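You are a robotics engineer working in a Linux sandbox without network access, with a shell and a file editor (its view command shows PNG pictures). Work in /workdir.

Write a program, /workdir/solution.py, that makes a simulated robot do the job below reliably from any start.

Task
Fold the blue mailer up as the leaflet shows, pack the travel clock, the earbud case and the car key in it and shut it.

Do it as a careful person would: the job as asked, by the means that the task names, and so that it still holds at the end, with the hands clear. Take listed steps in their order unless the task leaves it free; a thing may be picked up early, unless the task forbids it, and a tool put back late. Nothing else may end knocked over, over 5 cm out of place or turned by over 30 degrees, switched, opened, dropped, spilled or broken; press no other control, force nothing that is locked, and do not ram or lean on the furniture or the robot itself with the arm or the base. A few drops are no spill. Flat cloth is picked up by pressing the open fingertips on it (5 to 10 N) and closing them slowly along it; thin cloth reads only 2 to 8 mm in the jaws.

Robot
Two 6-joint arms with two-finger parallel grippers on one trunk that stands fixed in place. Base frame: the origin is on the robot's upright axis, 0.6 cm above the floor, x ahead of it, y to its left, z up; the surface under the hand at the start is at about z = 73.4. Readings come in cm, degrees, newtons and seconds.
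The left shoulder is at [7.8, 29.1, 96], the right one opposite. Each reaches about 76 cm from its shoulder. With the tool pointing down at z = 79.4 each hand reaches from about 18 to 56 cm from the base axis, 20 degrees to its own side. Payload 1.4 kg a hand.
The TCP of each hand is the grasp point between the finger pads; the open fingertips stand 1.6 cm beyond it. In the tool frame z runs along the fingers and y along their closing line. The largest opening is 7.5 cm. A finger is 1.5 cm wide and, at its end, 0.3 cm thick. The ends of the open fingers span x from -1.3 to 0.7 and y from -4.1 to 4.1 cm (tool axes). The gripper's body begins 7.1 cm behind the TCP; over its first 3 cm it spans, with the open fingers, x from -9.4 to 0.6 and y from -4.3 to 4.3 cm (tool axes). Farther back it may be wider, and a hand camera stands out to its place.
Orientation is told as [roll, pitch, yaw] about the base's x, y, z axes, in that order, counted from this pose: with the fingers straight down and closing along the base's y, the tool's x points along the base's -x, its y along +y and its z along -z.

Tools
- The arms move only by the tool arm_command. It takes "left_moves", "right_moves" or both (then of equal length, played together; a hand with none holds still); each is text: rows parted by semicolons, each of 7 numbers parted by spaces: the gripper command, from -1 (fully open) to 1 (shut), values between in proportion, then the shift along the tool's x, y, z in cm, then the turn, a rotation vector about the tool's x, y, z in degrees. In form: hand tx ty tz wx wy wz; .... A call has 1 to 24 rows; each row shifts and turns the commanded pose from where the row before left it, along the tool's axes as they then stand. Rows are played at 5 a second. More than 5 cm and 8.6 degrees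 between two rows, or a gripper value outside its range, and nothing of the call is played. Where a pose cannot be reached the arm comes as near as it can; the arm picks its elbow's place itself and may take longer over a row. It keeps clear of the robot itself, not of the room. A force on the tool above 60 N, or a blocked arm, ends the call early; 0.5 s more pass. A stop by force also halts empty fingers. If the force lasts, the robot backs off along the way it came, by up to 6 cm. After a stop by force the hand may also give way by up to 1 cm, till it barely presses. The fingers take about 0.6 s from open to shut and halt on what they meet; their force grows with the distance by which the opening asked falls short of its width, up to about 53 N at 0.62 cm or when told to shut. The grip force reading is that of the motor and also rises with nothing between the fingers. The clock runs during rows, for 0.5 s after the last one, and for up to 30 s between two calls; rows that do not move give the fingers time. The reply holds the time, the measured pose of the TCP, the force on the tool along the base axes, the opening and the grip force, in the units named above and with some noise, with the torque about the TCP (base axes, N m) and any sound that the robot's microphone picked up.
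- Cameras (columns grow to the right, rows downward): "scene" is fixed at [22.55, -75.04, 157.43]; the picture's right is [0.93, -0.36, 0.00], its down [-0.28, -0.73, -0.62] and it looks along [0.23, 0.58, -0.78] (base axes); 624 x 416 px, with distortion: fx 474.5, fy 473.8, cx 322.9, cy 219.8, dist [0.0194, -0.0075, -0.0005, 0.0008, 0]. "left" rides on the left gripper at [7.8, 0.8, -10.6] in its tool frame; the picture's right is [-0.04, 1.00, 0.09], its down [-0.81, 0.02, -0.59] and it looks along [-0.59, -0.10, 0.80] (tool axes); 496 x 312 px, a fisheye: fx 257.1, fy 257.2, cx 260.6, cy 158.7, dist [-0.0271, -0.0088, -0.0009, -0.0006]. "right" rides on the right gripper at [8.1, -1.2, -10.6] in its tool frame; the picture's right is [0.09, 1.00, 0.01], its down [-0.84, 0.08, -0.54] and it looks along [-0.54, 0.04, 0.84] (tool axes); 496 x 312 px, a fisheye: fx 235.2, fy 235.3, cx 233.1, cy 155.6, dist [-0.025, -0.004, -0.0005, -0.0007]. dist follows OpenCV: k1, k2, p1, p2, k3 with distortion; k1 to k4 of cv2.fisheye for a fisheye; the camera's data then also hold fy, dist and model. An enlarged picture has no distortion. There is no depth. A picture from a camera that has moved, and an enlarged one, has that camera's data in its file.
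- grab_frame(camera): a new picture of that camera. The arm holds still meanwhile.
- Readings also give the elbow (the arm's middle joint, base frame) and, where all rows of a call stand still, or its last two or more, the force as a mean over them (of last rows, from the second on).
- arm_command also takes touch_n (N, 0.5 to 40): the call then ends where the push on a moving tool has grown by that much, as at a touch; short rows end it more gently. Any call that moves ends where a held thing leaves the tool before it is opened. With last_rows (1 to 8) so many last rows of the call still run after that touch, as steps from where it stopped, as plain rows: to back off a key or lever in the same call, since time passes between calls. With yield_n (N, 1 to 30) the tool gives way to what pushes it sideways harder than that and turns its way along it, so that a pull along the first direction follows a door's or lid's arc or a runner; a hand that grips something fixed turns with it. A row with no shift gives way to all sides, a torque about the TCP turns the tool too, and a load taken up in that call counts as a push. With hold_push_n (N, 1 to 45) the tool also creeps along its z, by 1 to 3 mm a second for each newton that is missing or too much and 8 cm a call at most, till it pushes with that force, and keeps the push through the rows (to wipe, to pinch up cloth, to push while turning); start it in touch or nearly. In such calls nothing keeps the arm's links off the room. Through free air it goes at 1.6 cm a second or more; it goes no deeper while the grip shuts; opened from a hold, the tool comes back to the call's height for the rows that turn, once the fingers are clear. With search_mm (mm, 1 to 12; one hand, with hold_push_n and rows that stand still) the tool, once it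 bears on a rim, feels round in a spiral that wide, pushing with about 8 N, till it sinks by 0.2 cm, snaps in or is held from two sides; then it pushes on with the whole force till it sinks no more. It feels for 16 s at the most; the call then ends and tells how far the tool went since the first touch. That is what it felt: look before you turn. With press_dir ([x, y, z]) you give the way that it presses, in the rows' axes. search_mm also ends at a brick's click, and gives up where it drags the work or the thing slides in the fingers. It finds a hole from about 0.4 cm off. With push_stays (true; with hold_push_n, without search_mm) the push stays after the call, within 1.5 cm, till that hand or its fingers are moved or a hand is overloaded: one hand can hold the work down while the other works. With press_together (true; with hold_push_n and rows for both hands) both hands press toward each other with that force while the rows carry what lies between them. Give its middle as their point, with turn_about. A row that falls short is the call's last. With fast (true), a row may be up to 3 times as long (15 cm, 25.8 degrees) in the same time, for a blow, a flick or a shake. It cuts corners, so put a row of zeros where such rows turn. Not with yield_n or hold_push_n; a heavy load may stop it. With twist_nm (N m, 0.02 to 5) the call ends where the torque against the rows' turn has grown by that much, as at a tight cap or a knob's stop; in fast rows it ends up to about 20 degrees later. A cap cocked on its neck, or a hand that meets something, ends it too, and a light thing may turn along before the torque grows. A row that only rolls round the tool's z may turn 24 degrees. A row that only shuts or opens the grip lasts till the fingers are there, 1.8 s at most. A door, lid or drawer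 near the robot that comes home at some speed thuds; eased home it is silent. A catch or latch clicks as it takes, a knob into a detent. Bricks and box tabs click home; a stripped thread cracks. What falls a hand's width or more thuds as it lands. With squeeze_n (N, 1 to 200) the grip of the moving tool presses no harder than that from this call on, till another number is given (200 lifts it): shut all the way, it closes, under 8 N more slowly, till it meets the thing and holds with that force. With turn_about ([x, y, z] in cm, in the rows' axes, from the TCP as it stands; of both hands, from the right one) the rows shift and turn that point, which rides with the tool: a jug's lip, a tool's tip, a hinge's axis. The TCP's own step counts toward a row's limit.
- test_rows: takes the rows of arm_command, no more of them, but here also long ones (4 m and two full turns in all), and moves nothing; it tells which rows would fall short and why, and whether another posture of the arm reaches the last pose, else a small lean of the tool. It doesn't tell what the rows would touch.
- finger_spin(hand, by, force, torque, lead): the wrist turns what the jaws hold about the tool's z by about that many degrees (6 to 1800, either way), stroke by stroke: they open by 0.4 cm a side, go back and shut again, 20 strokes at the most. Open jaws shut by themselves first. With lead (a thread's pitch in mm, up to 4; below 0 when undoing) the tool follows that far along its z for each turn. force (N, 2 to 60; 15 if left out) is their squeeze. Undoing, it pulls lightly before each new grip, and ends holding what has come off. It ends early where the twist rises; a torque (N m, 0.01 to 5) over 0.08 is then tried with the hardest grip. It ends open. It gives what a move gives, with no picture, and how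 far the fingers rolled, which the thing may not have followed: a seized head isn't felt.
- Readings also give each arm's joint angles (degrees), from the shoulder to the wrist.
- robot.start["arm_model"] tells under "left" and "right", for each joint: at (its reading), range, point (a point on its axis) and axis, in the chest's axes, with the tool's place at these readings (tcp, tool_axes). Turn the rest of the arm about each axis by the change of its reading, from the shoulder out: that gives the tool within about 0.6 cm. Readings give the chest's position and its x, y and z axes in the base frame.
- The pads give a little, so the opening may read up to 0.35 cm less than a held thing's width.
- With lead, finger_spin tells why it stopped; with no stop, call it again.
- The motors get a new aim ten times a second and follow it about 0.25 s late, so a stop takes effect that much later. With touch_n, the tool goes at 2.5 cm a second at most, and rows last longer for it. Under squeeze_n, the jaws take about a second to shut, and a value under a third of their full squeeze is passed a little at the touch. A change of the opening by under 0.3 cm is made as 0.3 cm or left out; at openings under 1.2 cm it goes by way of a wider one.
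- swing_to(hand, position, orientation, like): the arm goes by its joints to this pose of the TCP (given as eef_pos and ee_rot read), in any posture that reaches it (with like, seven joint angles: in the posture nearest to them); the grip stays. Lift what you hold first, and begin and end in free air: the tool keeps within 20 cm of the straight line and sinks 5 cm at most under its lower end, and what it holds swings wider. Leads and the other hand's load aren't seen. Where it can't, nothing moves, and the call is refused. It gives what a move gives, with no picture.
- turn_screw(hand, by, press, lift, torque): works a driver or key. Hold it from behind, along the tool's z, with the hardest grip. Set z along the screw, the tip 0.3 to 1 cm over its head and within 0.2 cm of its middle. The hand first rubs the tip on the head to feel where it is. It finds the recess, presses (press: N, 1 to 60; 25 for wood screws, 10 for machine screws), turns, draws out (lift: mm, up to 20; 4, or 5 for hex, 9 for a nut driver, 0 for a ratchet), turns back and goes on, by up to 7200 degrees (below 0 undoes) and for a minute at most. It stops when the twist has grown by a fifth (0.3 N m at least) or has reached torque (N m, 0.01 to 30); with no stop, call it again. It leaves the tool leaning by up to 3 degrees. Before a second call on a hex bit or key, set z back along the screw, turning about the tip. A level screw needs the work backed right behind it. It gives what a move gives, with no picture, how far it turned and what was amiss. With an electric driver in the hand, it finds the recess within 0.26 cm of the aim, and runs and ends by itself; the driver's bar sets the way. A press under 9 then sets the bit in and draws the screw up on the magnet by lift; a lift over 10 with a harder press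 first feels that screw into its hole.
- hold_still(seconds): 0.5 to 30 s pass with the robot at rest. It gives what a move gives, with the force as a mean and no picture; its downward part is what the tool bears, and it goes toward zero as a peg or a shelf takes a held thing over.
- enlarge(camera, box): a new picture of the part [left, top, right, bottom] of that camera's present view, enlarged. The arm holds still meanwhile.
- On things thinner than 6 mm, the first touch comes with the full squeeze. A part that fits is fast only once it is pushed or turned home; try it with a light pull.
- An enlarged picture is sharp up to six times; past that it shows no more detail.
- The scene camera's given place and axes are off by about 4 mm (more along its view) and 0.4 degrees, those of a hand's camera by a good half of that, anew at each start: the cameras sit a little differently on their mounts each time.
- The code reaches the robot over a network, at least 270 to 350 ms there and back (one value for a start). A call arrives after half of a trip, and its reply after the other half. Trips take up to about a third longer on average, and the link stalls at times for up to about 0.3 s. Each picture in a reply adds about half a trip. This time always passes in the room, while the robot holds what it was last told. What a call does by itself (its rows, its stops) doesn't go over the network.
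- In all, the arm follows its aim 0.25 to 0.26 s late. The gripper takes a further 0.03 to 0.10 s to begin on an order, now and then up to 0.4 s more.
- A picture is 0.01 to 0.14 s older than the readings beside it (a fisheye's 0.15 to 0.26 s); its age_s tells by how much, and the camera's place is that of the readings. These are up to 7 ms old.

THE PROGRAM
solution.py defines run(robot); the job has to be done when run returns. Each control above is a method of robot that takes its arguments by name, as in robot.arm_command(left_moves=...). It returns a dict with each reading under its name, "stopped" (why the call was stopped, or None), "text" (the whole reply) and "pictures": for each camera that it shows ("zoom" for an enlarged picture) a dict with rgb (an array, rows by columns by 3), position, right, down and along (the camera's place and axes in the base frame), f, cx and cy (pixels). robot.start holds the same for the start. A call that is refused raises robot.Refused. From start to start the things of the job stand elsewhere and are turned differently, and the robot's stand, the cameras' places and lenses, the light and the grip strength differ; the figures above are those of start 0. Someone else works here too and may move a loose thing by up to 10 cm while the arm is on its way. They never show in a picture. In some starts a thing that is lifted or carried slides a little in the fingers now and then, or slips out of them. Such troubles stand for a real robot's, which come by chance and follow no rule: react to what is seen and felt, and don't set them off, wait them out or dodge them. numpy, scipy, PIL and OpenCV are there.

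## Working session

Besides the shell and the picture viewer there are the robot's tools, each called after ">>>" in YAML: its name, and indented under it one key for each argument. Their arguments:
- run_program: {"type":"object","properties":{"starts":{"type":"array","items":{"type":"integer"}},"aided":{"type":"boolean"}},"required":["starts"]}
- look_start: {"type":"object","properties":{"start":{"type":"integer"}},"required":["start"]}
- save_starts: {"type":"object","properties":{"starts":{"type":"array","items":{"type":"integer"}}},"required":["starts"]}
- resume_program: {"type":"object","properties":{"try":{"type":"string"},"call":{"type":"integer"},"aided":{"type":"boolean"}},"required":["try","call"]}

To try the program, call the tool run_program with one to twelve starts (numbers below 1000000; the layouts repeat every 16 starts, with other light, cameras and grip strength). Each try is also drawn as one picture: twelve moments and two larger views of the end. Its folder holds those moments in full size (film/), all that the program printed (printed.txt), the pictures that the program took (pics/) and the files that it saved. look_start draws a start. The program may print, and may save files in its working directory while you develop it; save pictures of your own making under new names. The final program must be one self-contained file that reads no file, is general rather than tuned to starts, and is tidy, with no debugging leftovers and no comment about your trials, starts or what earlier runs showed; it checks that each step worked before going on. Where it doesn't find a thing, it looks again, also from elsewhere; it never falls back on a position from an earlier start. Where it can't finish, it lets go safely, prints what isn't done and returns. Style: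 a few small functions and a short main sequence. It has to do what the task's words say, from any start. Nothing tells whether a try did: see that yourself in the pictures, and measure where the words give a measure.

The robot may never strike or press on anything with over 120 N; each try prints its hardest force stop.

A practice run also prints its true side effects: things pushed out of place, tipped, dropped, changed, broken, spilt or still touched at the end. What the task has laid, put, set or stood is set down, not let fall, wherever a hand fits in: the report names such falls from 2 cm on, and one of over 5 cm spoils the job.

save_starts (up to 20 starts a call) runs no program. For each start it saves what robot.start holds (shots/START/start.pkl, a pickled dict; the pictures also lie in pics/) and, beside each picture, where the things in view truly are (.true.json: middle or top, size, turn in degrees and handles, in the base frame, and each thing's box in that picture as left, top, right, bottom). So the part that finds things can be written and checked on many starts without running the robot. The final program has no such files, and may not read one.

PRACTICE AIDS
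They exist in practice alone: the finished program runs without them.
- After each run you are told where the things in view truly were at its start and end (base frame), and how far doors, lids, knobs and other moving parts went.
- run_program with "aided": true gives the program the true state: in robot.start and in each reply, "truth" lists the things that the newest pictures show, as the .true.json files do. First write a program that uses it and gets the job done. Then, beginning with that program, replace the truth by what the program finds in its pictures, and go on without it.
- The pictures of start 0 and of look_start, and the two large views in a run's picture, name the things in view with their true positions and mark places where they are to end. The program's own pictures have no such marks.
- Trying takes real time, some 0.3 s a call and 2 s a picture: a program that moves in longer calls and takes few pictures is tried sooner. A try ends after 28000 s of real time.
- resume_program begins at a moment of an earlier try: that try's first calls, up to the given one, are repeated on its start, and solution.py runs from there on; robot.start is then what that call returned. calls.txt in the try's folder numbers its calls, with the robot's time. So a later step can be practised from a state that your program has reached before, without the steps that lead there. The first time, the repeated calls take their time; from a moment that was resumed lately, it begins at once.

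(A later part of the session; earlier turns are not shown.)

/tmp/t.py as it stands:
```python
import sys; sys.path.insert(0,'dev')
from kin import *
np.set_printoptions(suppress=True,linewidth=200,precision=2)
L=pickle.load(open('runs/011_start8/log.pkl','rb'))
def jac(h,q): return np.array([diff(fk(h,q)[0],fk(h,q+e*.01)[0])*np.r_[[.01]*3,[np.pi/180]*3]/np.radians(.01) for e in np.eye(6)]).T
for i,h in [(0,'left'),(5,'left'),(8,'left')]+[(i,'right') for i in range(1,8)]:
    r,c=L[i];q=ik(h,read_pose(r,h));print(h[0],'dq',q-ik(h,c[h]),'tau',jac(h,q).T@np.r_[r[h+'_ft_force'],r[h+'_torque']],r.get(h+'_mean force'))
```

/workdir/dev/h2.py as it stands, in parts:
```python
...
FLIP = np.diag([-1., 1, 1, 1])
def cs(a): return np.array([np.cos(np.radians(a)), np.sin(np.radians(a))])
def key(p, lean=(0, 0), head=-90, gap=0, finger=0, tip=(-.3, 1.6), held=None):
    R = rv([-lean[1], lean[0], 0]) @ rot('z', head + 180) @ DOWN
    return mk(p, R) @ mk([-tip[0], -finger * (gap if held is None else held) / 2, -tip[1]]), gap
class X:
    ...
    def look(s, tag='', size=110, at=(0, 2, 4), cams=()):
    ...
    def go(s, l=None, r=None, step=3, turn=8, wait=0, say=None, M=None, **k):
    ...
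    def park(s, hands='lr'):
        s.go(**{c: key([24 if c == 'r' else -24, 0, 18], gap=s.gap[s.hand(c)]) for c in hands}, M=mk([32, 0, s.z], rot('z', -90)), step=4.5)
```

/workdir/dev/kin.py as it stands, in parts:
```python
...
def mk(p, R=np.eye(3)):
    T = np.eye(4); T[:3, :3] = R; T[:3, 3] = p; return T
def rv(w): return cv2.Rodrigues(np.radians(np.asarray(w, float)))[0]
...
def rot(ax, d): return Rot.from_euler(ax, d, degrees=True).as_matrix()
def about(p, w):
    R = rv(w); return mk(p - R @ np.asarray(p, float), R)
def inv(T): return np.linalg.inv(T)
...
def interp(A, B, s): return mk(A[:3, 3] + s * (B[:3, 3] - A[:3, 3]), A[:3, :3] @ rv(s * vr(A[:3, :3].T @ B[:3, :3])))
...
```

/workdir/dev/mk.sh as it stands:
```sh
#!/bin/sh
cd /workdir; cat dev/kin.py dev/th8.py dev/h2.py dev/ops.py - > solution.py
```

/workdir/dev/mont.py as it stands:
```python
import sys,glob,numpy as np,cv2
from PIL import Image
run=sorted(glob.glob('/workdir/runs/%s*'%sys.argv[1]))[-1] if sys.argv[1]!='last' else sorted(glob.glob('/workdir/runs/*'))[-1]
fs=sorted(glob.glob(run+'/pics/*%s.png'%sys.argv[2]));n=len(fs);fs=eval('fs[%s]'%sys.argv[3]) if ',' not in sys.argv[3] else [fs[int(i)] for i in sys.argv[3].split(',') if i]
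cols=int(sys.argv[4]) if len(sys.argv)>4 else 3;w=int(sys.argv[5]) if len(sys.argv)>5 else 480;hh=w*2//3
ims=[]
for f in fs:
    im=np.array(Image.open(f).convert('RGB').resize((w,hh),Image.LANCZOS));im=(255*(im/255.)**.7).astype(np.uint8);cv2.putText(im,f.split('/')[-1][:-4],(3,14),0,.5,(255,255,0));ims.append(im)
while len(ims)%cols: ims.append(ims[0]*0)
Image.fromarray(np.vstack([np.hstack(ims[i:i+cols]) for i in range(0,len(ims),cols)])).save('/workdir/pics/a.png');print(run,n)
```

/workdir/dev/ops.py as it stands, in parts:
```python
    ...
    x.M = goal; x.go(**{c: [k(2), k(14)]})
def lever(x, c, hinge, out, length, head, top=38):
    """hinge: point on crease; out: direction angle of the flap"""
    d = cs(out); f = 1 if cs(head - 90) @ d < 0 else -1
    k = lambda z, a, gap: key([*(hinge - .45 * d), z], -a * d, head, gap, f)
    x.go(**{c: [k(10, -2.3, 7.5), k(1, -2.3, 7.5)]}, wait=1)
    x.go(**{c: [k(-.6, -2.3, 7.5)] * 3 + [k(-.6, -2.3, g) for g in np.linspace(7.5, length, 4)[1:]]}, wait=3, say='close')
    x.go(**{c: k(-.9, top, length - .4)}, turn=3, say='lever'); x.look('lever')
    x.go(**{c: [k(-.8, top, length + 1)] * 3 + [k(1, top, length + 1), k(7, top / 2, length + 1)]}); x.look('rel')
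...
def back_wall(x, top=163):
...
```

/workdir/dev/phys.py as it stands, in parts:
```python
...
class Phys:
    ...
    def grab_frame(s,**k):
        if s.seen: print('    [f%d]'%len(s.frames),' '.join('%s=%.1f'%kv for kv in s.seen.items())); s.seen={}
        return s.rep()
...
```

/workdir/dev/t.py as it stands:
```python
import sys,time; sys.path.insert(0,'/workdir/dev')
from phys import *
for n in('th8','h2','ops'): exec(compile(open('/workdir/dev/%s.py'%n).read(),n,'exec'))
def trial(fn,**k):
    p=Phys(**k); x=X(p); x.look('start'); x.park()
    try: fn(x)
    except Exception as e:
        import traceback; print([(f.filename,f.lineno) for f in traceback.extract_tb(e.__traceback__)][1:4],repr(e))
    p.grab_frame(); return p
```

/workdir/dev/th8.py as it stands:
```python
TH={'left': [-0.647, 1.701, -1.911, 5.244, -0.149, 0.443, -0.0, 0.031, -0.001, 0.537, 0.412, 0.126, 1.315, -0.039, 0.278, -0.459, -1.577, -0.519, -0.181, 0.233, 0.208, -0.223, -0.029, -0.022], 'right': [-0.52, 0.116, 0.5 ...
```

>>> run_program:
  starts: [8,1,2,5]
  aided: true

```text
start 8: the program ran to its end; ended at 19 s after 13 calls; force stops 0; side effects: none; picture: runs/020_start8/film.png
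truly, at the start (base frame, cm): blue mailer middle [40.1, 9.6, 73.5], turned -112.0 degrees; travel clock middle [52.6, 41.3, 74.2], turned -87.0 degrees; blue mailer inside top [40.5, 9.4, 73.7], turned -112.0 degrees; earbud case middle [25.8, 42.6, 74.5], turned -94.0 degrees; car key middle [44.0, -30.2, 74.2], turned -148.0 degrees; blue mailer left front ear middle [36.5, 24.2, 73.5], turned to -0.0 degrees (shut 90.0, open 0.0); blue mailer left wall top middle [46.4, 24.8, 73.5], turned to 0.0 degrees (shut 90.0, open 0.0); blue mailer left inner wall middle [47.7, 28.0, 73.5], turned to 0.0 degrees (shut 90.0, open 0.0); blue mailer left outer wall middle [45.1, 21.6, 73.5], turned to -0.0 degrees (shut 90.0, open 0.0); blue mailer front wall middle [31.8, 13.0, 73.5], turned to 0.0 degrees (shut 90.0, open 0.0); blue mailer left back ear middle [53.0, 17.4, 73.5], turned to 0.0 degrees (shut 90.0, open 0.0); blue mailer right inner wall middle [32.6, -8.9, 73.5], turned to 0.0 degrees (shut 90.0, open 0.0); blue mailer right front ear middle [27.3, 1.7, 73.5], turned to -0.0 degrees (shut 90.0, open 0.0); blue mailer back wall middle [48.5, 6.1, 73.5], turned to -0.0 degrees (shut 90.0, open 0.0); blue mailer right wall top middle [33.9, -5.7, 73.5], turned to 0.0 degrees (shut 90.0, open 0.0); blue mailer right outer wall middle [35.2, -2.5, 73.5], turned to -0.0 degrees (shut 90.0, open 0.0)
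truly, at the end (base frame, cm): blue mailer middle [39.8, 12.0, 73.5], turned -113.0 degrees; travel clock middle [52.6, 41.3, 74.2], turned -87.0 degrees; blue mailer inside top [40.2, 11.8, 73.7], turned -113.0 degrees; earbud case middle [25.8, 42.6, 74.5], turned -94.0 degrees; car key middle [44.0, -30.2, 74.2], turned -148.0 degrees; blue mailer front wall middle [31.5, 15.6, 73.5], turned to 0.0 degrees (shut 90.0, open 0.0); blue mailer left front ear middle [36.4, 26.7, 73.5], turned to 0.0 degrees (shut 90.0, open 0.0); blue mailer left outer wall middle [45.0, 23.9, 73.5], turned to -0.0 degrees (shut 90.0, open 0.0); blue mailer back wall middle [48.2, 8.4, 73.5], turned to 0.0 degrees (shut 90.0, open 0.0); blue mailer right front ear middle [26.8, 4.4, 73.5], turned to 0.0 degrees (shut 90.0, open 0.0); blue mailer right outer wall middle [34.7, 0.1, 73.5], turned to -0.0 degrees (shut 90.0, open 0.0); blue mailer left wall top middle [46.3, 27.1, 73.5], turned to -0.0 degrees (shut 90.0, open 0.0); blue mailer left back ear middle [52.8, 19.6, 73.5], turned to 0.0 degrees (shut 90.0, open 0.0); blue mailer right wall top middle [33.3, -3.1, 73.5], turned to -0.0 degrees (shut 90.0, open 0.0); blue mailer left inner wall middle [47.7, 30.3, 73.5], turned to -0.0 degrees (shut 90.0, open 0.0); blue mailer right back ear middle [43.2, -2.7, 73.5], turned to 0.0 degrees (shut 90.0, open 0.0)
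truly, parts that move: blue mailer left front ear turns from 90 (shut) to 0 (open) degrees: -0 at the start, -0 to -0 on the way, 0 at the end; blue mailer left wall top turns from 90 (shut) to 0 (open) degrees: 0 at the start, 0 to 0 on the way, -0 at the end; blue mailer left inner wall turns from 90 (shut) to 0 (open) degrees: 0 at the start, 0 to 0 on the way, -0 at the end; blue mailer left outer wall turns from 90 (shut) to 0 (open) degrees: -0 at the start, -0 to -0 on the way, -0 at the end; blue mailer front wall turns from 90 (shut) to 0 (open) degrees: 0 at the start, 0 to 0 on the way, 0 at the end; blue mailer left back ear turns from 90 (shut) to 0 (open) degrees: 0 at the start, 0 to 0 on the way, 0 at the end; blue mailer right inner wall turns from 90 (shut) to 0 (open) degrees: 0 at the start, 0 to 0 on the way, 0 at the end; blue mailer right front ear turns from 90 (shut) to 0 (open) degrees: -0 at the start, -0 to -0 on the way, 0 at the end
LOOK start [40.14  9.58] 73.5 -112.4 tilt 0 
LOOK  [40.14  9.58] 73.5 -112.4 tilt 0 
   !! stopped in row 15 (left hand): the force on the tool changed by as much as was asked; the commanded pose now lies on the row's line, as far along as the tool got []
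   down l tip [-0.06  0.   -0.08] lag [ 0.   0.1  0.4 -0.1  0.1  0. ] F [-0.8, 1.0, 8.8] gap 0.0 38.7
LOOK  [40.14  9.58] 73.5 -112.4 tilt 0 
   y l tip [-2.69 -0.97 -0.02] lag [ 0.1 -2.   0.5 -5.1  0.2  1.1] F [2.1, -6.2, 13.2] gap 0.0 38.9
LOOK  [40.16 11.76] 73.5 -113.1 tilt 0 
   x l tip [-0.17 -0.68  0.02] lag [ 3.3 -2.2  0.5 -5.7 -6.5  0.7] F [7.4, -2.6, 15.3] gap 0.0 38.8
LOOK  [40.1 11.8] 73.5 -113.3 tilt 0

start 1: the program ran to its end; ended at 20 s after 13 calls; force stops 0; side effects: none; picture: runs/020_start1/film.png
truly, at the start (base frame, cm): blue mailer middle [38.7, 1.2, 74.9], turned 134.0 degrees; travel clock middle [47.5, 41.3, 75.7], turned -116.0 degrees; blue mailer inside top [38.4, 0.9, 75.0], turned 134.0 degrees; earbud case middle [32.5, 33.0, 75.9], turned -58.0 degrees; car key middle [49.3, -26.0, 75.6], turned 49.0 degrees; blue mailer right front ear middle [36.7, 16.1, 74.9], turned to -0.0 degrees (shut 90.0, open 0.0); blue mailer right inner wall middle [24.9, 15.5, 74.9], turned to 0.0 degrees (shut 90.0, open 0.0); blue mailer right wall top middle [27.3, 13.0, 74.9], turned to 0.0 degrees (shut 90.0, open 0.0); blue mailer right outer wall middle [29.7, 10.5, 74.9], turned to -0.0 degrees (shut 90.0, open 0.0); blue mailer lid middle [25.8, -11.3, 74.9], turned to -0.0 degrees (shut 90.0, open 0.0); blue mailer back wall middle [32.2, -5.1, 74.9], turned to -0.0 degrees (shut 90.0, open 0.0); blue mailer right lid wing middle [18.1, -3.4, 74.9], turned to 0.0 degrees (shut 90.0, open 0.0); blue mailer right back ear middle [23.9, 3.7, 74.9], turned to 0.0 degrees (shut 90.0, open 0.0); blue mailer tuck flap middle [19.7, -17.2, 74.9], turned to -0.0 degrees (shut 90.0, open 0.0); blue mailer front wall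 middle [45.2, 7.4, 74.9], turned to 0.0 degrees (shut 90.0, open 0.0); blue mailer left lid wing middle [33.5, -19.3, 74.9], turned to 0.0 degrees (shut 90.0, open 0.0)
truly, at the end (base frame, cm): blue mailer middle [36.2, 4.9, 74.9], turned 136.0 degrees; travel clock middle [47.5, 41.3, 75.7], turned -116.0 degrees; blue mailer inside top [36.0, 4.7, 75.0], turned 136.0 degrees; earbud case middle [32.5, 33.0, 75.9], turned -58.0 degrees; car key middle [49.3, -26.0, 75.6], turned 49.0 degrees; blue mailer back wall middle [30.0, -1.6, 74.9], turned to 0.0 degrees (shut 90.0, open 0.0); blue mailer front wall middle [42.5, 11.5, 74.9], turned to 0.0 degrees (shut 90.0, open 0.0); blue mailer right outer wall middle [26.8, 13.9, 74.9], turned to -0.0 degrees (shut 90.0, open 0.0); blue mailer right back ear middle [21.3, 6.9, 74.9], turned to 0.0 degrees (shut 90.0, open 0.0); blue mailer right front ear middle [33.6, 19.8, 74.9], turned to 0.0 degrees (shut 90.0, open 0.0); blue mailer right wall top middle [24.3, 16.3, 74.9], turned to -0.0 degrees (shut 90.0, open 0.0); blue mailer left outer wall middle [45.6, -4.0, 74.9], turned to -0.0 degrees (shut 90.0, open 0.0); blue mailer left back ear middle [38.8, -9.9, 74.9], turned to 0.0 degrees (shut 90.0, open 0.0); blue mailer lid middle [23.8, -8.0, 74.9], turned to -0.0 degrees (shut 90.0, open 0.0); blue mailer left front ear middle [51.2, 3.0, 74.9], turned to 0.0 degrees (shut 90.0, open 0.0); blue mailer right inner wall middle [21.8, 18.7, 74.9], turned to -0.0 degrees (shut 90.0, open 0.0)
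truly, parts that move: blue mailer right front ear turns from 90 (shut) to 0 (open) degrees: -0 at the start, -0 to -0 on the way, 0 at the end; blue mailer right inner wall turns from 90 (shut) to 0 (open) degrees: 0 at the start, 0 to 0 on the way, -0 at the end; blue mailer right wall top turns from 90 (shut) to 0 (open) degrees: 0 at the start, 0 to 0 on the way, -0 at the end; blue mailer right outer wall turns from 90 (shut) to 0 (open) degrees: -0 at the start, -0 to -0 on the way, -0 at the end; blue mailer lid turns from 90 (shut) to 0 (open) degrees: -0 at the start, -0 to -0 on the way, -0 at the end; blue mailer back wall turns from 90 (shut) to 0 (open) degrees: -0 at the start, -0 to -0 on the way, 0 at the end; blue mailer right lid wing turns from 90 (shut) to 0 (open) degrees: 0 at the start, 0 to 0 on the way, 0 at the end; blue mailer right back ear turns from 90 (shut) to 0 (open) degrees: 0 at the start, 0 to 0 on the way, 0 at the end
LOOK start [38.74  1.19] 74.9 134.1 tilt 0 
LOOK  [38.74  1.19] 74.9 134.1 tilt 0 
   !! stopped in row 15 (left hand): the force on the tool changed by as much as was asked; the commanded pose now lies on the row's line, as far along as the tool got []
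   down l tip [ 0.07 -0.03  0.1 ] lag [-0.   0.1  0.5 -0.1  0.2  0.1] F [1.5, -0.4, 7.5] gap 0.0 40.7
LOOK  [38.74  1.18] 74.9 134.1 tilt 0 
   y l tip [ 2.53 -2.63  0.02] lag [ 0.1 -1.3  0.4 -3.2  0.1  0.8] F [0.6, -3.2, 8.4] gap 0.0 41.9
LOOK  [38.76  4.44] 74.9 135.8 tilt 0 
   x l tip [ 2.33  1.27 -0.06] lag [ 1.4 -1.   0.3 -2.5 -3.1 -0.1] F [4.7, -0.2, 14.0] gap 0.0 41.3
LOOK  [36.52  4.78] 74.9 136.0 tilt 0

start 2: the program ran to its end; ended at 20 s after 13 calls; force stops 0; side effects: none; picture: runs/020_start2/film.png
truly, at the start (base frame, cm): blue mailer middle [41.0, -8.5, 74.6], turned 156.0 degrees; travel clock middle [41.0, 29.2, 75.3], turned 43.0 degrees; blue mailer inside top [40.8, -8.8, 74.7], turned 156.0 degrees; earbud case middle [32.4, -47.2, 75.4], turned -59.0 degrees; car key middle [48.2, 14.0, 75.3], turned 43.0 degrees; blue mailer lid middle [33.6, -24.8, 74.6], turned to -0.0 degrees (shut 90.0, open 0.0); blue mailer back wall middle [37.2, -16.7, 74.6], turned to -0.0 degrees (shut 90.0, open 0.0); blue mailer right lid wing middle [23.5, -20.4, 74.6], turned to 0.0 degrees (shut 90.0, open 0.0); blue mailer tuck flap middle [30.1, -32.6, 74.6], turned to -0.0 degrees (shut 90.0, open 0.0); blue mailer right back ear middle [26.2, -11.6, 74.6], turned to 0.0 degrees (shut 90.0, open 0.0); blue mailer left lid wing middle [43.6, -29.4, 74.6], turned to 0.0 degrees (shut 90.0, open 0.0); blue mailer right front ear middle [33.6, 4.6, 74.6], turned to -0.0 degrees (shut 90.0, open 0.0); blue mailer right inner wall middle [22.8, -0.3, 74.6], turned to 0.0 degrees (shut 90.0, open 0.0); blue mailer right wall top middle [25.9, -1.7, 74.6], turned to 0.0 degrees (shut 90.0, open 0.0); blue mailer left back ear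 middle [48.3, -21.6, 74.6], turned to 0.0 degrees (shut 90.0, open 0.0); blue mailer right outer wall middle [29.1, -3.1, 74.6], turned to -0.0 degrees (shut 90.0, open 0.0)
truly, at the end (base frame, cm): blue mailer middle [39.5, -12.2, 74.6], turned 154.0 degrees; travel clock middle [41.0, 29.2, 75.3], turned 43.0 degrees; blue mailer inside top [39.3, -12.6, 74.7], turned 154.0 degrees; earbud case middle [32.4, -47.2, 75.4], turned -59.0 degrees; car key middle [48.2, 14.0, 75.3], turned 43.0 degrees; blue mailer back wall middle [35.5, -20.4, 74.6], turned to 0.0 degrees (shut 90.0, open 0.0); blue mailer right outer wall middle [27.9, -6.4, 74.6], turned to 0.0 degrees (shut 90.0, open 0.0); blue mailer front wall middle [43.5, -4.2, 74.6], turned to 0.0 degrees (shut 90.0, open 0.0); blue mailer right back ear middle [24.7, -14.8, 74.6], turned to 0.0 degrees (shut 90.0, open 0.0); blue mailer right wall top middle [24.8, -4.9, 74.6], turned to -0.0 degrees (shut 90.0, open 0.0); blue mailer left outer wall middle [51.2, -18.0, 74.6], turned to -0.0 degrees (shut 90.0, open 0.0); blue mailer right front ear middle [32.6, 1.1, 74.6], turned to 0.0 degrees (shut 90.0, open 0.0); blue mailer left back ear middle [46.4, -25.6, 74.6], turned to 0.0 degrees (shut 90.0, open 0.0); blue mailer lid middle [31.5, -28.3, 74.6], turned to -0.0 degrees (shut 90.0, open 0.0); blue mailer left front ear middle [54.3, -9.7, 74.6], turned to 0.0 degrees (shut 90.0, open 0.0); blue mailer right lid wing middle [21.6, -23.5, 74.6], turned to 0.0 degrees (shut 90.0, open 0.0)
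truly, parts that move: blue mailer lid turns from 90 (shut) to 0 (open) degrees: -0 at the start, -0 to -0 on the way, -0 at the end; blue mailer back wall turns from 90 (shut) to 0 (open) degrees: -0 at the start, -0 to -0 on the way, 0 at the end; blue mailer right lid wing turns from 90 (shut) to 0 (open) degrees: 0 at the start, 0 to 0 on the way, 0 at the end; blue mailer tuck flap turns from 90 (shut) to 0 (open) degrees: -0 at the start, -0 to -0 on the way, -0 at the end; blue mailer right back ear turns from 90 (shut) to 0 (open) degrees: 0 at the start, 0 to 0 on the way, 0 at the end; blue mailer left lid wing turns from 90 (shut) to 0 (open) degrees: 0 at the start, 0 to 0 on the way, 0 at the end; blue mailer right front ear turns from 90 (shut) to 0 (open) degrees: -0 at the start, -0 to -0 on the way, 0 at the end; blue mailer right inner wall turns from 90 (shut) to 0 (open) degrees: 0 at the start, 0 to 0 on the way, 0 at the end
LOOK start [40.96 -8.5 ] 74.6 155.6 tilt 0 
LOOK  [40.96 -8.5 ] 74.6 155.6 tilt 0 
   !! stopped in row 15 (right hand): the force on the tool changed by as much as was asked; the commanded pose now lies on the row's line, as far along as the tool got []
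   down r tip [0.   0.07 0.12] lag [-0.  -0.1  0.5  0.2  0.   0.1] F [3.3, 0.8, 10.5] gap 0.0 46.0
LOOK  [40.96 -8.48] 74.6 155.7 tilt 0 
   y r tip [-1.53  3.22  0.07] lag [ 0.1  1.3  0.5  3.9  0.2 -1.4] F [1.9, 4.0, 11.3] gap 0.0 46.7
LOOK  [ 41.04 -11.64] 74.6 153.1 tilt 0 
   x r tip [1.08 1.28 0.11] lag [ 2.4  1.1  0.5  3.1 -5.2 -0.6] F [5.9, 1.4, 14.5] gap 0.0 46.0
LOOK  [ 39.98 -12.1 ] 74.6 153.4 tilt 0

start 5: the program ran to its end; ended at 20 s after 13 calls; force stops 0; side effects: none; picture: runs/020_start5/film.png
truly, at the start (base frame, cm): blue mailer middle [40.4, 3.4, 74.9], turned 67.0 degrees; travel clock middle [33.0, 50.4, 75.6], turned -67.0 degrees; blue mailer inside top [40.1, 3.5, 75.0], turned 67.0 degrees; earbud case middle [56.9, -20.5, 75.8], turned -88.0 degrees; car key middle [33.3, 37.8, 75.6], turned 10.0 degrees; blue mailer right lid wing middle [28.1, 20.5, 74.9], turned to 0.0 degrees (shut 90.0, open 0.0); blue mailer right back ear middle [36.9, 18.0, 74.9], turned to 0.0 degrees (shut 90.0, open 0.0); blue mailer lid middle [23.9, 10.3, 74.9], turned to -0.0 degrees (shut 90.0, open 0.0); blue mailer right wall top middle [46.8, 18.6, 74.9], turned to 0.0 degrees (shut 90.0, open 0.0); blue mailer right outer wall middle [45.4, 15.3, 74.9], turned to -0.0 degrees (shut 90.0, open 0.0); blue mailer right inner wall middle [48.1, 21.7, 74.9], turned to 0.0 degrees (shut 90.0, open 0.0); blue mailer back wall middle [32.1, 6.8, 74.9], turned to -0.0 degrees (shut 90.0, open 0.0); blue mailer tuck flap middle [16.0, 13.5, 74.9], turned to -0.0 degrees (shut 90.0, open 0.0); blue mailer left inner wall middle [32.8, -15.0, 74.9], turned to 0.0 degrees (shut 90.0, open 0.0); blue mailer right front ear middle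 [53.3, 11.1, 74.9], turned to -0.0 degrees (shut 90.0, open 0.0); blue mailer left lid wing middle [19.6, 0.1, 74.9], turned to 0.0 degrees (shut 90.0, open 0.0)
truly, at the end (base frame, cm): blue mailer middle [40.5, 4.9, 74.9], turned 68.0 degrees; travel clock middle [33.0, 50.4, 75.6], turned -67.0 degrees; blue mailer inside top [40.1, 5.1, 75.0], turned 68.0 degrees; earbud case middle [56.9, -20.5, 75.8], turned -88.0 degrees; car key middle [33.3, 37.8, 75.6], turned 10.0 degrees; blue mailer back wall middle [32.1, 8.3, 74.9], turned to 0.0 degrees (shut 90.0, open 0.0); blue mailer right back ear middle [36.7, 19.5, 74.9], turned to 0.0 degrees (shut 90.0, open 0.0); blue mailer right outer wall middle [45.3, 17.0, 74.9], turned to 0.0 degrees (shut 90.0, open 0.0); blue mailer lid middle [23.8, 11.5, 74.9], turned to 0.0 degrees (shut 90.0, open 0.0); blue mailer front wall middle [48.9, 1.6, 74.9], turned to 0.0 degrees (shut 90.0, open 0.0); blue mailer right wall top middle [46.6, 20.3, 74.9], turned to 0.0 degrees (shut 90.0, open 0.0); blue mailer left back ear middle [27.7, -3.1, 74.9], turned to 0.0 degrees (shut 90.0, open 0.0); blue mailer right lid wing middle [27.8, 21.8, 74.9], turned to 0.0 degrees (shut 90.0, open 0.0); blue mailer left outer wall middle [35.7, -7.2, 74.9], turned to 0.0 degrees (shut 90.0, open 0.0); blue mailer right front ear middle [53.2, 12.9, 74.9], turned to 0.0 degrees (shut 90.0, open 0.0); blue mailer right inner wall middle [47.8, 23.4, 74.9], turned to 0.0 degrees (shut 90.0, open 0.0)
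truly, parts that move: blue mailer right lid wing turns from 90 (shut) to 0 (open) degrees: 0 at the start, 0 to 0 on the way, 0 at the end; blue mailer right back ear turns from 90 (shut) to 0 (open) degrees: 0 at the start, 0 to 0 on the way, 0 at the end; blue mailer lid turns from 90 (shut) to 0 (open) degrees: -0 at the start, -0 to -0 on the way, 0 at the end; blue mailer right wall top turns from 90 (shut) to 0 (open) degrees: 0 at the start, 0 to 0 on the way, 0 at the end; blue mailer right outer wall turns from 90 (shut) to 0 (open) degrees: -0 at the start, -0 to -0 on the way, 0 at the end; blue mailer right inner wall turns from 90 (shut) to 0 (open) degrees: 0 at the start, 0 to 0 on the way, 0 at the end; blue mailer back wall turns from 90 (shut) to 0 (open) degrees: -0 at the start, -0 to -0 on the way, 0 at the end; blue mailer tuck flap turns from 90 (shut) to 0 (open) degrees: -0 at the start, -0 to -0 on the way, -0 at the end
LOOK start [40.41  3.35] 74.9 67.3 tilt 0 
LOOK  [40.41  3.35] 74.9 67.3 tilt 0 
   !! stopped in row 14 (left hand): the force on the tool changed by as much as was asked; the commanded pose now lies on the row's line, as far along as the tool got []
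   down l tip [-0.03 -0.    0.1 ] lag [-0.  -0.   0.4 -0.3 -0.1 -0. ] F [2.4, -2.8, 11.2] gap 0.0 35.3
LOOK  [40.44  3.36] 74.9 67.4 tilt 0 
   y l tip [1.94 0.52 0.2 ] lag [ 0.3 -2.8  0.5 -7.   0.1  1.6] F [1.3, -8.3, 6.0] gap 0.0 36.1
LOOK  [40.58  4.6 ] 74.9 68.1 tilt 0 
   x l tip [0.71 0.81 0.22] lag [ 3.5 -2.6  0.5 -6.2 -7.5  1.3] F [8.3, -4.5, 9.7] gap 0.0 35.7
LOOK  [40.6   4.84] 74.9 68.5 tilt 0
```

```bash
cd /workdir/dev && python3 - <<'E'
s=open('ops.py').read()
i=s.index("def lever")
s='''HINGE = {'F': (None, (0, -5.9), -90), 'B': (None, (0, 5.9), 90), 'lid': ('B', (0, 12.21), 90), 'flap': ('lid', (0, 23.67), 90)}
for n, m, o in (('l', -1, 180), ('r', 1, 0)):
    HINGE.update({n + 'fe': ('F', (9.48 * m, -9), o), n + 'be': ('B', (9.48 * m, 9), o), n + 'o': (None, (9.83 * m, 0), o), n + 't': (n + 'o', (16.12 * m, 0), o), n + 'i': (n + 't', (16.82 * m, 0), o), n + 'w': ('lid', (8.69 * m, 19), o)})
def fold(name, **ang):
    if name is None: return np.eye(4)
    up, p, o = HINGE[name]; return fold(up, **ang) @ about([*p, 0], np.r_[cs(o - 90), 0] * ang.get(name, 0))
def on(T, k): return T @ k[0], k[1]
def take_inner(x, top=112):
    lever(x, 'r', np.array([16.82, 0]), 0, 6.14, -90)
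    f = x.ang['li' if x.flip else 'ri']
    grip = lambda f, r, gap, e: key([16.82 + r * cs(f)[0], 0, r * cs(f)[1]], (90 - e, -8), -90, gap)
    x.go(r=[grip(40, 11, 3, 45), grip(f, 8, 2.5, 28), grip(f, 3.5, 1.8, 28), grip(f + 4, 3.5, 0, 28)], step=1.5, wait=3, say='grip'); x.look('grip')
    x.go(r=[grip(a, 3.5, 0, a) for a in np.linspace(28, top, 12)]); x.look('up')
    return grip
def carry(x, k, goal):
    x.go(r=[on(inv(x.M) @ interp(x.M, goal, s), k) for s in np.linspace(0, 1, 9)[1:]], step=1.5, turn=5, wait=1, say='carry'); x.M = goal; x.look('carried')
'''+s[i:]
s+='''def first(x):
    x.flip = True; grip = take_inner(x); carry(x, grip(112, 3.5, 0, 112), mk([38, 5, x.z], rot('z', -179.9)))
    x.go(r=[grip(100, 3.5, 7, 112), grip(95, 8, 7, 112), grip(110, 14, 7, 115)]); x.park(); x.look('placed')
'''
open('ops.py','w').write(s)
from t import *
p=trial(first,ang={'li':5},xy=(40.1,9.6),yaw=-112)
E
./mk.sh <<'E'
def run(robot):
    x = X(robot); x.look('start'); x.park(); first(x)
    back_wall(x); x.park(); x.look('end')
E
```

```text
LOOK start [40.1  9.6] 73.5 -112.0 tilt 0 li=4
   close r tip [19.91  0.02  0.04] lag [ 0.2  0.4  0.8  0.4 -0.2  0.1] F  gap 6.13 -0.4
   lever r tip [19.02  0.09  2.12] lag [ 0.2  0.3  1.2  1.2  0.2 -0.7] F  gap 5.75 0.6
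    [f43] l_fing+0:table=2.2 l_fing-0:lt=4.0 l_fing+0:li=4.9 l_fing-0:li=0.5
LOOK lever [40.03  9.48] 73.51 -112.4 tilt 0 li=44
    [f51] l_fing-0:li=3.3
LOOK rel [40.02  9.44] 73.51 -112.4 tilt 0 li=18
   margin left -42.5 (12, [-18.0, 110.0, -14.0, 131.0, 42.0, -62.0]) 18
[('ops', 46), ('ops', 12), ('h2', 55)] Exception('unreachable')
```

```bash
cd /workdir/dev && python3 - <<'E'
s=open('ops.py').read()
s=s.replace("""    grip = lambda f, r, gap, e: key([16.82 + r * cs(f)[0], 0, r * cs(f)[1]], (90 - e, -8), -90, gap)""","""    grip = lambda f, r, gap, e: on(mk([16.82 + r * cs(f)[0], 0, r * cs(f)[1]], rot('y', 90 - e)), key([0, 0, 0], (0, -psi), -90, gap))""").replace("top=112)","top=112, psi=15)").replace("x.flip = True; grip =","grip =")
s+="    x.flip = True\n"
open('ops.py','w').write(s)
from t import *
p=trial(lambda x:(first(x),back_wall(x)),ang={'ri':5,'flap':5},xy=(40.1,9.6),yaw=-112,mutable=.6)
E
./mk.sh <<'E'
def run(robot):
    x = X(robot); x.look('start'); x.park(); first(x)
    back_wall(x); x.park(); x.look('end')
E
```

```text
LOOK start [40.1  9.6] 73.5 -112.0 tilt 0 flap=4 ri=4
   close r tip [19.73 -0.05  0.04] lag [-0.1 -0.2  0.8  0.   0.6  0.1] F  gap 6.12 -1.0
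   margin right -3.9 (13, [42.0, 74.0, 49.0, 92.0, 106.0, 69.0]) 14
[('<stdin>', 6), ('ops', 46), ('ops', 9)] Exception('unreachable')
    [f27] r_fing+0:rt=5.3 r_fing-0:table=5.1 r_fing+0:ri=5.3
```

```bash
cd /workdir/dev && python3 - <<'E'
s=open('ops.py').read()
s=s.replace("k = lambda z, a, gap: key([*(hinge - .45 * d), z], -a * d, head, gap, f)","k = lambda z, a, gap: on(mk([*(hinge - .45 * d), z], rv(a * np.r_[cs(out - 90), 0])), key([0, 0, 0], psi * cs(head), head, gap, f, (.35 if psi else -.3, 1.6)))").replace("head, top=38)","head, top=38, psi=0)").replace("6.14, -90)","6.14, -90, psi=psi)").replace("psi=15","psi=12")
open('ops.py','w').write(s)
from t import *
p=trial(lambda x:(first(x),back_wall(x)),ang={'ri':5,'flap':5},xy=(40.1,9.6),yaw=-112,mutable=.6)
E
./mk.sh <<'E'
def run(robot):
    x = X(robot); x.look('start'); x.park(); first(x)
    back_wall(x); x.park(); x.look('end')
E
```

```text
LOOK start [40.1  9.6] 73.5 -112.0 tilt 0 flap=4 ri=4
   close r tip [19.76  0.5   0.17] lag [-0.2 -0.2  0.8 -0.2  0.7  0.3] F  gap 6.12 -1.1
   lever r tip [18.86  0.57  2.2 ] lag [-0.2 -0.3  1.2 -0.4  1.4  0.7] F  gap 5.76 1.2
    [f42] r_fing+0:rt=7.6 r_fing-0:table=6.1 r_fing+0:ri=4.2 r_fing-0:ri=5.5
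LOOK lever [40.2   9.79] 73.51 -111.9 tilt 0 ri=41
   margin right 1.4 (3, [45.0, 66.0, 59.0, 87.0, 115.0, 70.0]) 7
    [f50] r_fing+0:rt=3.5
LOOK rel [40.18  9.78] 73.5 -111.9 tilt 0 ri=17 rt=-1
   margin right -1.1 (15, [15.0, 55.0, 158.0, -89.0, 56.0, 63.0]) 17
[('<stdin>', 5), ('ops', 46), ('ops', 12)] Exception('unreachable')
```

```bash
cd /workdir/dev && python3 - <<'E'
s=open('ops.py').read()
s=s.replace("grip = take_inner(x);","x.flip = True; grip = take_inner(x, psi=30);").replace("6.14, -90, psi=psi)","6.14, -90)").replace("[grip(100, 3.5, 7, 112), grip(95, 8, 7, 112), grip(110, 14, 7, 115)]","[grip(100, 3.5, 7, 112), grip(95, 8, 7, 112), grip(115, 14, 7, 120)]")
open('ops.py','w').write(s)
from t import *
p=trial(lambda x:(first(x),back_wall(x)),ang={'li':5,'flap':5},xy=(40.1,9.6),yaw=-112,mutable=.6)
E
./mk.sh <<'E'
def run(robot):
    x = X(robot); x.look('start'); x.park(); first(x)
    back_wall(x); x.park(); x.look('end')
E
```

```text
LOOK start [40.1  9.6] 73.5 -112.0 tilt 0 flap=4 li=4
   close r tip [19.84 -0.05  0.04] lag [ 0.1  0.4  0.8  0.4 -0.   0.1] F  gap 6.13 -0.4
   lever r tip [19.05  0.02  2.12] lag [ 0.2  0.4  1.2  1.3  0.3 -0.7] F  gap 5.75 0.3
    [f43] l_fing+0:table=2.3 l_fing-0:lt=3.9 l_fing+0:li=4.6 l_fing-0:li=3.6
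LOOK lever [40.11  9.47] 73.51 -112.1 tilt 0 li=43
    [f51] l_fing-0:li=3.3
LOOK rel [40.11  9.47] 73.5 -112.1 tilt 0 li=18
   grip r tip [19.91  0.01  1.6 ] lag [-0.1 -0.1  0.3 -0.7  0.5  0.2] F  gap 0.25 10.4
    [f72] l_fing+0:li=10.8 l_fing-0:li=12.5
LOOK grip [41.01  9.16] 73.52 -111.6 tilt 0 li=25 lt=2 rfe=1
    [f85] l_fing+0:li=8.0 l_fing-0:li=11.0 l_fing+1:li=2.6 l_fing-1:li=4.0
LOOK up [41.06  8.23] 73.53 -113.1 tilt 0 li=83 lt=28 rfe=0
   carry r tip [ 10.77 -15.11   3.67] lag [ 0.8  0.2  0.4  0.7 -1.7 -0.5] F  gap 0.29 14.6
    [f103] l_fing+0:li=11.7 l_fing+1:li=9.2 l_fing-0:li=9.6 l_fing-1:li=6.0
LOOK carried [42.6  13.31] 73.79 -47.2 tilt 3 B=-4 F=3 li=76 lt=35
LOOK placed [42.73 13.2 ] 73.5 -47.1 tilt 0 B=0 F=-0 li=43 lt=17
   margin right -257.5 (21, [50.0, 12.0, -175.0, 346.0, 90.0, -83.0]) 25
[('<stdin>', 5), ('ops', 28), ('ops', 21)] Exception('unreachable')
```

```bash
cd /workdir/dev && python3 - <<'E' | tail -32
s=open('ops.py').read()
s=s.replace("[on(inv(x.M) @ interp(x.M, goal, s), k)","[on(m @ inv(x.M) @ interp(x.M, goal, s) @ m, k)").replace("def carry(x, k, goal):\n","def carry(x, k, goal):\n    m = FLIP if x.flip else np.eye(4)\n")
open('ops.py','w').write(s)
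from t import *
p=trial(lambda x:(first(x),back_wall(x)),ang={'li':5,'flap':5},xy=(40.1,9.6),yaw=-112,mutable=.6)
E
./mk.sh <<'E'
def run(robot):
    x = X(robot); x.look('start'); x.park(); first(x)
    back_wall(x); x.park(); x.look('end')
E
```

```text
   close l tip [ 0.04 26.73  0.06] lag [ 0.  -0.6  0.8 -0.7  0.1 -0.1] F  gap 5.74 -1.0
   lever l tip [ 0.11 25.82  1.99] lag [ 0.1 -0.5  1.2 -1.1  0.7  1.2] F  gap 5.33 -1.3
    [f160] r_fing-0:table=3.2 r_fing+0:lid=6.4 r_fing+0:flap=5.6
LOOK lever [38.43  4.3 ] 73.51 -179.8 tilt 0 
    [f168] r_fing+0:lid=3.0
LOOK rel [38.43  4.31] 73.5 -179.8 tilt 0 
   grip l tip [ 0.5  27.82  1.71] lag [ 0.4 -0.9  1.4  1.7 -1.  -1.7] F  gap 0.4 20.5
    [f203] l_fing+0:base=15.5 r_fing-0:table=38.3 r_fing+0:flap=22.3 r_fing-0:flap=21.3
LOOK grip [39.03  4.2 ] 73.52 179.3 tilt 0 B=7 flap=27 lid=-10
   up l tip [ 0.64 21.51 14.78] lag [ 0.6 -0.7 -0.1 -1.7 -3.9  1. ] F  gap 0.34 17.5
    [f220] l_fing+0:base=6.4 r_fing+0:flap=21.1 r_fing-0:flap=18.3
LOOK 45 [39.15  4.18] 73.51 179.8 tilt 0 B=23 flap=-18 lid=33
   up l tip [ 0.21  4.4  21.79] lag [ 0.2 -0.4  0.8 -0.4 -1.8  2.9] F  gap 0.34 17.2
    [f238] l_fing+0:base=5.6 r_fing+0:flap=21.6 r_fing-0:flap=20.8
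LOOK 95 [39.2   4.37] 73.51 177.1 tilt 0 B=83 lid=19
    [f249] l_fing+0:base=5.9 r_fing+0:flap=18.3 r_fing-0:flap=18.8
LOOK back [39.65  4.48] 73.62 172.0 tilt 1 B=24 flap=-16 lid=38 ro=-2
    [f253] l_fing+0:base=4.2
LOOK let go [39.66  4.49] 73.51 172.0 tilt 0 B=36 flap=10 lid=11 ro=0
    [f267] l_fing+0:base=2.2
LOOK under [39.66  4.49] 73.5 172.0 tilt 0 
    [f279] l_fing+0:base=3.5 r_fing+0:B=1.8
LOOK 90 [39.66  4.48] 73.51 172.0 tilt 0 B=93 flap=11 lid=23
    [f289] l_fing+0:base=2.2 r_fing+0:B=2.0 l_plate:flap=0.2
LOOK 135 [39.66  4.48] 73.51 172.1 tilt 0 B=133 lid=21
    [f298] r_fing+0:B=3.0 l_plate:flap=0.6
LOOK away [39.82  4.7 ] 73.5 171.8 tilt 0 B=131 lid=27
   top l tip [0.14 1.3  3.77] lag [ 0.1 -0.4  1.8  0.6  0.5  0.1] F  gap -0.01 -0.4
    [f307] r_fing+0:B=8.7
LOOK 163 [40.01  5.2 ] 73.51 171.9 tilt 0 B=141 lbe=-10 rbe=-10
    [f329] r_fing+0:B=9.9
LOOK B [40.02  5.39] 73.5 171.8 tilt 0 B=77 lbe=-0 lid=19 rbe=-0
```

>>> run_program:
  starts: [8]
  aided: true

```text
start 8: the program crashed; ended at 50 s after 25 calls; force stops 0; side effects: lp box is still touched; picture: runs/021_start8/film.png
truly, at the start (base frame, cm): blue mailer middle [40.1, 9.6, 73.5], turned -112.0 degrees; travel clock middle [52.6, 41.3, 74.2], turned -87.0 degrees; blue mailer inside top [40.5, 9.4, 73.7], turned -112.0 degrees; earbud case middle [25.8, 42.6, 74.5], turned -94.0 degrees; car key middle [44.0, -30.2, 74.2], turned -148.0 degrees; blue mailer left front ear middle [36.5, 24.2, 73.5], turned to -0.0 degrees (shut 90.0, open 0.0); blue mailer left wall top middle [46.4, 24.8, 73.5], turned to 0.0 degrees (shut 90.0, open 0.0); blue mailer left inner wall middle [47.7, 28.0, 73.5], turned to 0.0 degrees (shut 90.0, open 0.0); blue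 mailer left outer wall middle [45.1, 21.6, 73.5], turned to -0.0 degrees (shut 90.0, open 0.0); blue mailer front wall middle [31.8, 13.0, 73.5], turned to 0.0 degrees (shut 90.0, open 0.0); blue mailer left back ear middle [53.0, 17.4, 73.5], turned to 0.0 degrees (shut 90.0, open 0.0); blue mailer right inner wall middle [32.6, -8.9, 73.5], turned to 0.0 degrees (shut 90.0, open 0.0); blue mailer right front ear middle [27.3, 1.7, 73.5], turned to -0.0 degrees (shut 90.0, open 0.0); blue mailer back wall middle [48.5, 6.1, 73.5], turned to -0.0 degrees (shut 90.0, open 0.0); blue mailer right wall top middle [33.9, -5.7, 73.5], turned to 0.0 degrees (shut 90.0, open 0.0); blue mailer right outer wall middle [35.2, -2.5, 73.5], turned to -0.0 degrees (shut 90.0, open 0.0)
truly, at the end (base frame, cm): blue mailer middle [39.1, 3.6, 73.5], turned -178.0 degrees; travel clock middle [52.6, 41.3, 74.2], turned -87.0 degrees; blue mailer inside top [39.1, 3.2, 73.7], turned -178.0 degrees; earbud case middle [25.8, 42.6, 74.5], turned -94.0 degrees; car key middle [44.0, -30.2, 74.2], turned -148.0 degrees; blue mailer front wall middle [38.7, 12.6, 73.5], turned to 0.0 degrees (shut 90.0, open 0.0); blue mailer tuck flap middle [40.2, -22.8, 73.5], turned to 0.0 degrees (shut 90.0, open 0.0); blue mailer right front ear middle [26.6, 12.0, 73.5], turned to 0.0 degrees (shut 90.0, open 0.0); blue mailer lid middle [39.8, -14.3, 73.5], turned to -0.0 degrees (shut 90.0, open 0.0); blue mailer left front ear middle [50.8, 13.0, 73.5], turned to 0.0 degrees (shut 90.0, open 0.0); blue mailer right outer wall middle [26.1, 3.1, 73.5], turned to 0.0 degrees (shut 90.0, open 0.0); blue mailer left outer wall middle [52.1, 4.1, 73.5], turned to 0.4 degrees (shut 90.0, open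 0.0); blue mailer back wall middle [39.5, -5.5, 73.5], turned to 0.0 degrees (shut 90.0, open 0.0); blue mailer right lid wing middle [28.8, -14.8, 73.5], turned to 0.0 degrees (shut 90.0, open 0.0); blue mailer left lid wing middle [50.8, -14.0, 73.5], turned to 0.0 degrees (shut 90.0, open 0.0); blue mailer right wall top middle [22.6, 2.9, 73.5], turned to 0.0 degrees (shut 90.0, open 0.0)
truly, parts that move: blue mailer left front ear turns from 90 (shut) to 0 (open) degrees: -0 at the start, -0 to -0 on the way, 0 at the end; blue mailer left wall top turns from 90 (shut) to 0 (open) degrees: 0 at the start, -0.4 to 5.6 on the way, 1.3 at the end; blue mailer left inner wall turns from 90 (shut) to 0 (open) degrees: 0 at the start, 0 to 109.5 on the way, 61.5 at the end; blue mailer left outer wall turns from 90 (shut) to 0 (open) degrees: -0 at the start, -0.1 to 0.9 on the way, 0.4 at the end; blue mailer front wall turns from 90 (shut) to 0 (open) degrees: 0 at the start, 0 to 0 on the way, 0 at the end; blue mailer left back ear turns from 90 (shut) to 0 (open) degrees: 0 at the start, 0 to 0.1 on the way, 0 at the end; blue mailer right inner wall turns from 90 (shut) to 0 (open) degrees: 0 at the start, 0 to 0 on the way, 0 at the end; blue mailer right front ear turns from 90 (shut) to 0 (open) degrees: -0 at the start, -0 to -0 on the way, 0 at the end
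LOOK start [40.14  9.58] 73.5 -112.4 tilt 0 
   close r tip [19.74  0.01 -0.08] lag [ 0.1  0.3  0.6  0.5 -0.4 -0.1] F [4.0, 2.5, 12.5] gap 6.27 14.8
   !! stopped in row 13 (left hand): the held thing left the tool; the commanded pose is now the measured one []
   lever r tip [19.19  0.    2.29] lag [0. 0. 0. 0. 0. 0.] F [0.1, -1.0, 3.9] gap 5.6 7.5
LOOK lever [40.06  9.56] 73.5 -112.6 tilt 0 li=39 lt=5
LOOK rel [40.04  9.53] 73.5 -112.4 tilt 0 li=16 lt=-0
   grip r tip [19.83  0.19  1.67] lag [ 0.  -0.3  0.4 -2.9  0.9  0.9] F [0.2, 3.0, 2.3] gap 0.22 51.0
LOOK grip [39.87  8.68] 73.5 -112.3 tilt 0 li=24 lt=1
LOOK up [39.63  7.63] 73.5 -112.6 tilt 0 li=110 lt=-0
   carry r tip [ 3.2  14.51  3.81] lag [ 0.7  0.   0.6 -1.4 -1.9  1.2] F [-1.1, 0.8, 2.1] gap 0.22 51.0
LOOK carried [39.22  4.8 ] 73.5 -177.7 tilt 0 li=109 lt=6
LOOK placed [39.   4.7] 73.5 -177.1 tilt 0 
   close l tip [-0.29 26.62 -0.04] lag [-0.2 -0.5  0.7 -0.6  0.6  0.6] F [2.5, -4.2, 11.8] gap 5.76 0.4
   lever l tip [-0.22 25.97  1.99] lag [-0.2 -0.6  1.2 -1.7  0.9  1.7] F [-0.5, -1.6, 7.6] gap 5.34 0.1
LOOK lever [39.08  4.2 ] 73.5 -177.6 tilt 0 
LOOK rel [39.08  4.2 ] 73.5 -177.7 tilt 0 
Traceback (most recent call last):
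  File "solution.py", line 180, in run
    back_wall(x); x.park(); x.look('end')
    ~~~~~~~~~^^^
  File "solution.py", line 160, in back_wall
    f = x.ang['flap']
        ~~~~~^^^^^^^^
KeyError: 'flap'
```

```bash
cd /workdir && head -c 1500 runs/021*/printed.txt; python3 dev/mont.py last zoom -12: 4 390
```

```text
LOOK start [40.14  9.58] 73.5 -112.4 tilt 0 
   close r tip [19.74  0.01 -0.08] lag [ 0.1  0.3  0.6  0.5 -0.4 -0.1] F [4.0, 2.5, 12.5] gap 6.27 14.8
   !! stopped in row 13 (left hand): the held thing left the tool; the commanded pose is now the measured one []
   lever r tip [19.19  0.    2.29] lag [0. 0. 0. 0. 0. 0.] F [0.1, -1.0, 3.9] gap 5.6 7.5
LOOK lever [40.06  9.56] 73.5 -112.6 tilt 0 li=39 lt=5
LOOK rel [40.04  9.53] 73.5 -112.4 tilt 0 li=16 lt=-0
   grip r tip [19.83  0.19  1.67] lag [ 0.  -0.3  0.4 -2.9  0.9  0.9] F [0.2, 3.0, 2.3] gap 0.22 51.0
LOOK grip [39.87  8.68] 73.5 -112.3 tilt 0 li=24 lt=1
LOOK up [39.63  7.63] 73.5 -112.6 tilt 0 li=110 lt=-0
   carry r tip [ 3.2  14.51  3.81] lag [ 0.7  0.   0.6 -1.4 -1.9  1.2] F [-1.1, 0.8, 2.1] gap 0.22 51.0
LOOK carried [39.22  4.8 ] 73.5 -177.7 tilt 0 li=109 lt=6
LOOK placed [39.   4.7] 73.5 -177.1 tilt 0 
   close l tip [-0.29 26.62 -0.04] lag [-0.2 -0.5  0.7 -0.6  0.6  0.6] F [2.5, -4.2, 11.8] gap 5.76 0.4
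   lever l tip [-0.22 25.97  1.99] lag [-0.2 -0.6  1.2 -1.7  0.9  1.7] F [-0.5, -1.6, 7.6] gap 5.34 0.1
LOOK lever [39.08  4.2 ] 73.5 -177.6 tilt 0 
LOOK rel [39.08  4.2 ] 73.5 -177.7 tilt 0 
Traceback (most recent call last):
  File "solution.py", line 180, in run
    back_wall(x); x.park(); x.look('/workdir/runs/021_start8 8
```

View /workdir/pics/a.png

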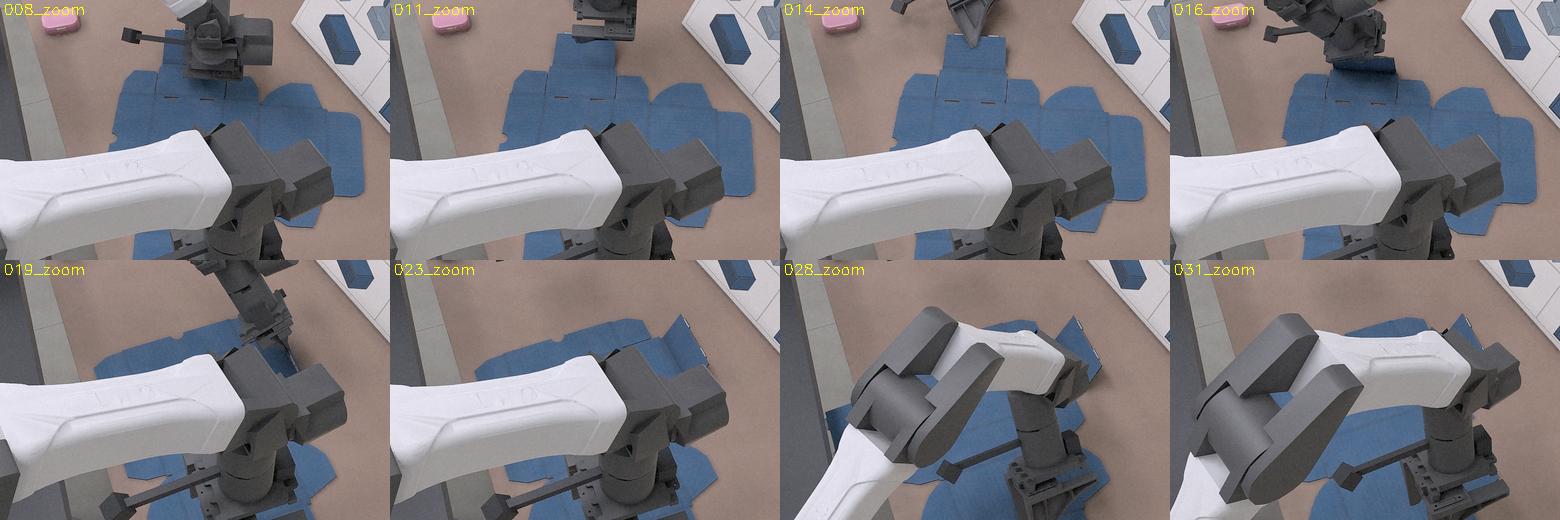

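```bash
cd /workdir && cut -c1-90 runs/021*/calls.txt | sed -n 14,22p; dev/mk.sh <<'E'
def run(robot):
    x = X(robot); x.look('start'); x.flip = True
    for press in (.7, 1.3):
      for t0 in (-5, -3.5, -2, -.5, 1):
        k = lambda z, a, gap: key([0, 29.93, z], (0, -a), 180, gap, 1)
        x.go(l=[k(3, t0, 7.5), k(1, t0, 7.5)], wait=1)
        z = -.15 - press - 3.75 * np.radians(-2.3 - t0)
        r = x.go(l=k(z, t0, 7.5), wait=2); o = [press, t0, r['right_ft_force'], r['right_torque'][0]]
        for g in (6.65, 6.3):
            r = x.go(l=k(z, t0, g), wait=3); o += [r['right_finger_gap'], r['right_grip_force']]
            if r['right_grip_force'] > 10: break
        r = x.go(l=on(about([0, 29.93 - g, z], [10, 0, 0]), k(z, t0, g)), turn=3); o += ['|', r['right_finger_gap'], r['right_grip_force']]
        T = robot.grab_frame(camera='right')['truth']; print(*o, [t['now'] for t in T if 'tuck' in t['name']])
        x.go(l=[k(z, t0, g), k(z, t0, g + .7), k(z, t0, g + .7), k(2, t0, g + .7)]); x.go(l=[key([0, 28, z], (0, 0), 180, 7.5, 1) for z in (2, -.5, -.5, 2)]); x.look()
E
```

```text
14 28.9 s arm_command
15 29.2 s enlarge
16 31.4 s arm_command
17 34.9 s arm_command
18 35.2 s enlarge
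19 37.7 s arm_command
20 40.4 s arm_command
21 44.0 s arm_command
22 44.3 s enlarge
```

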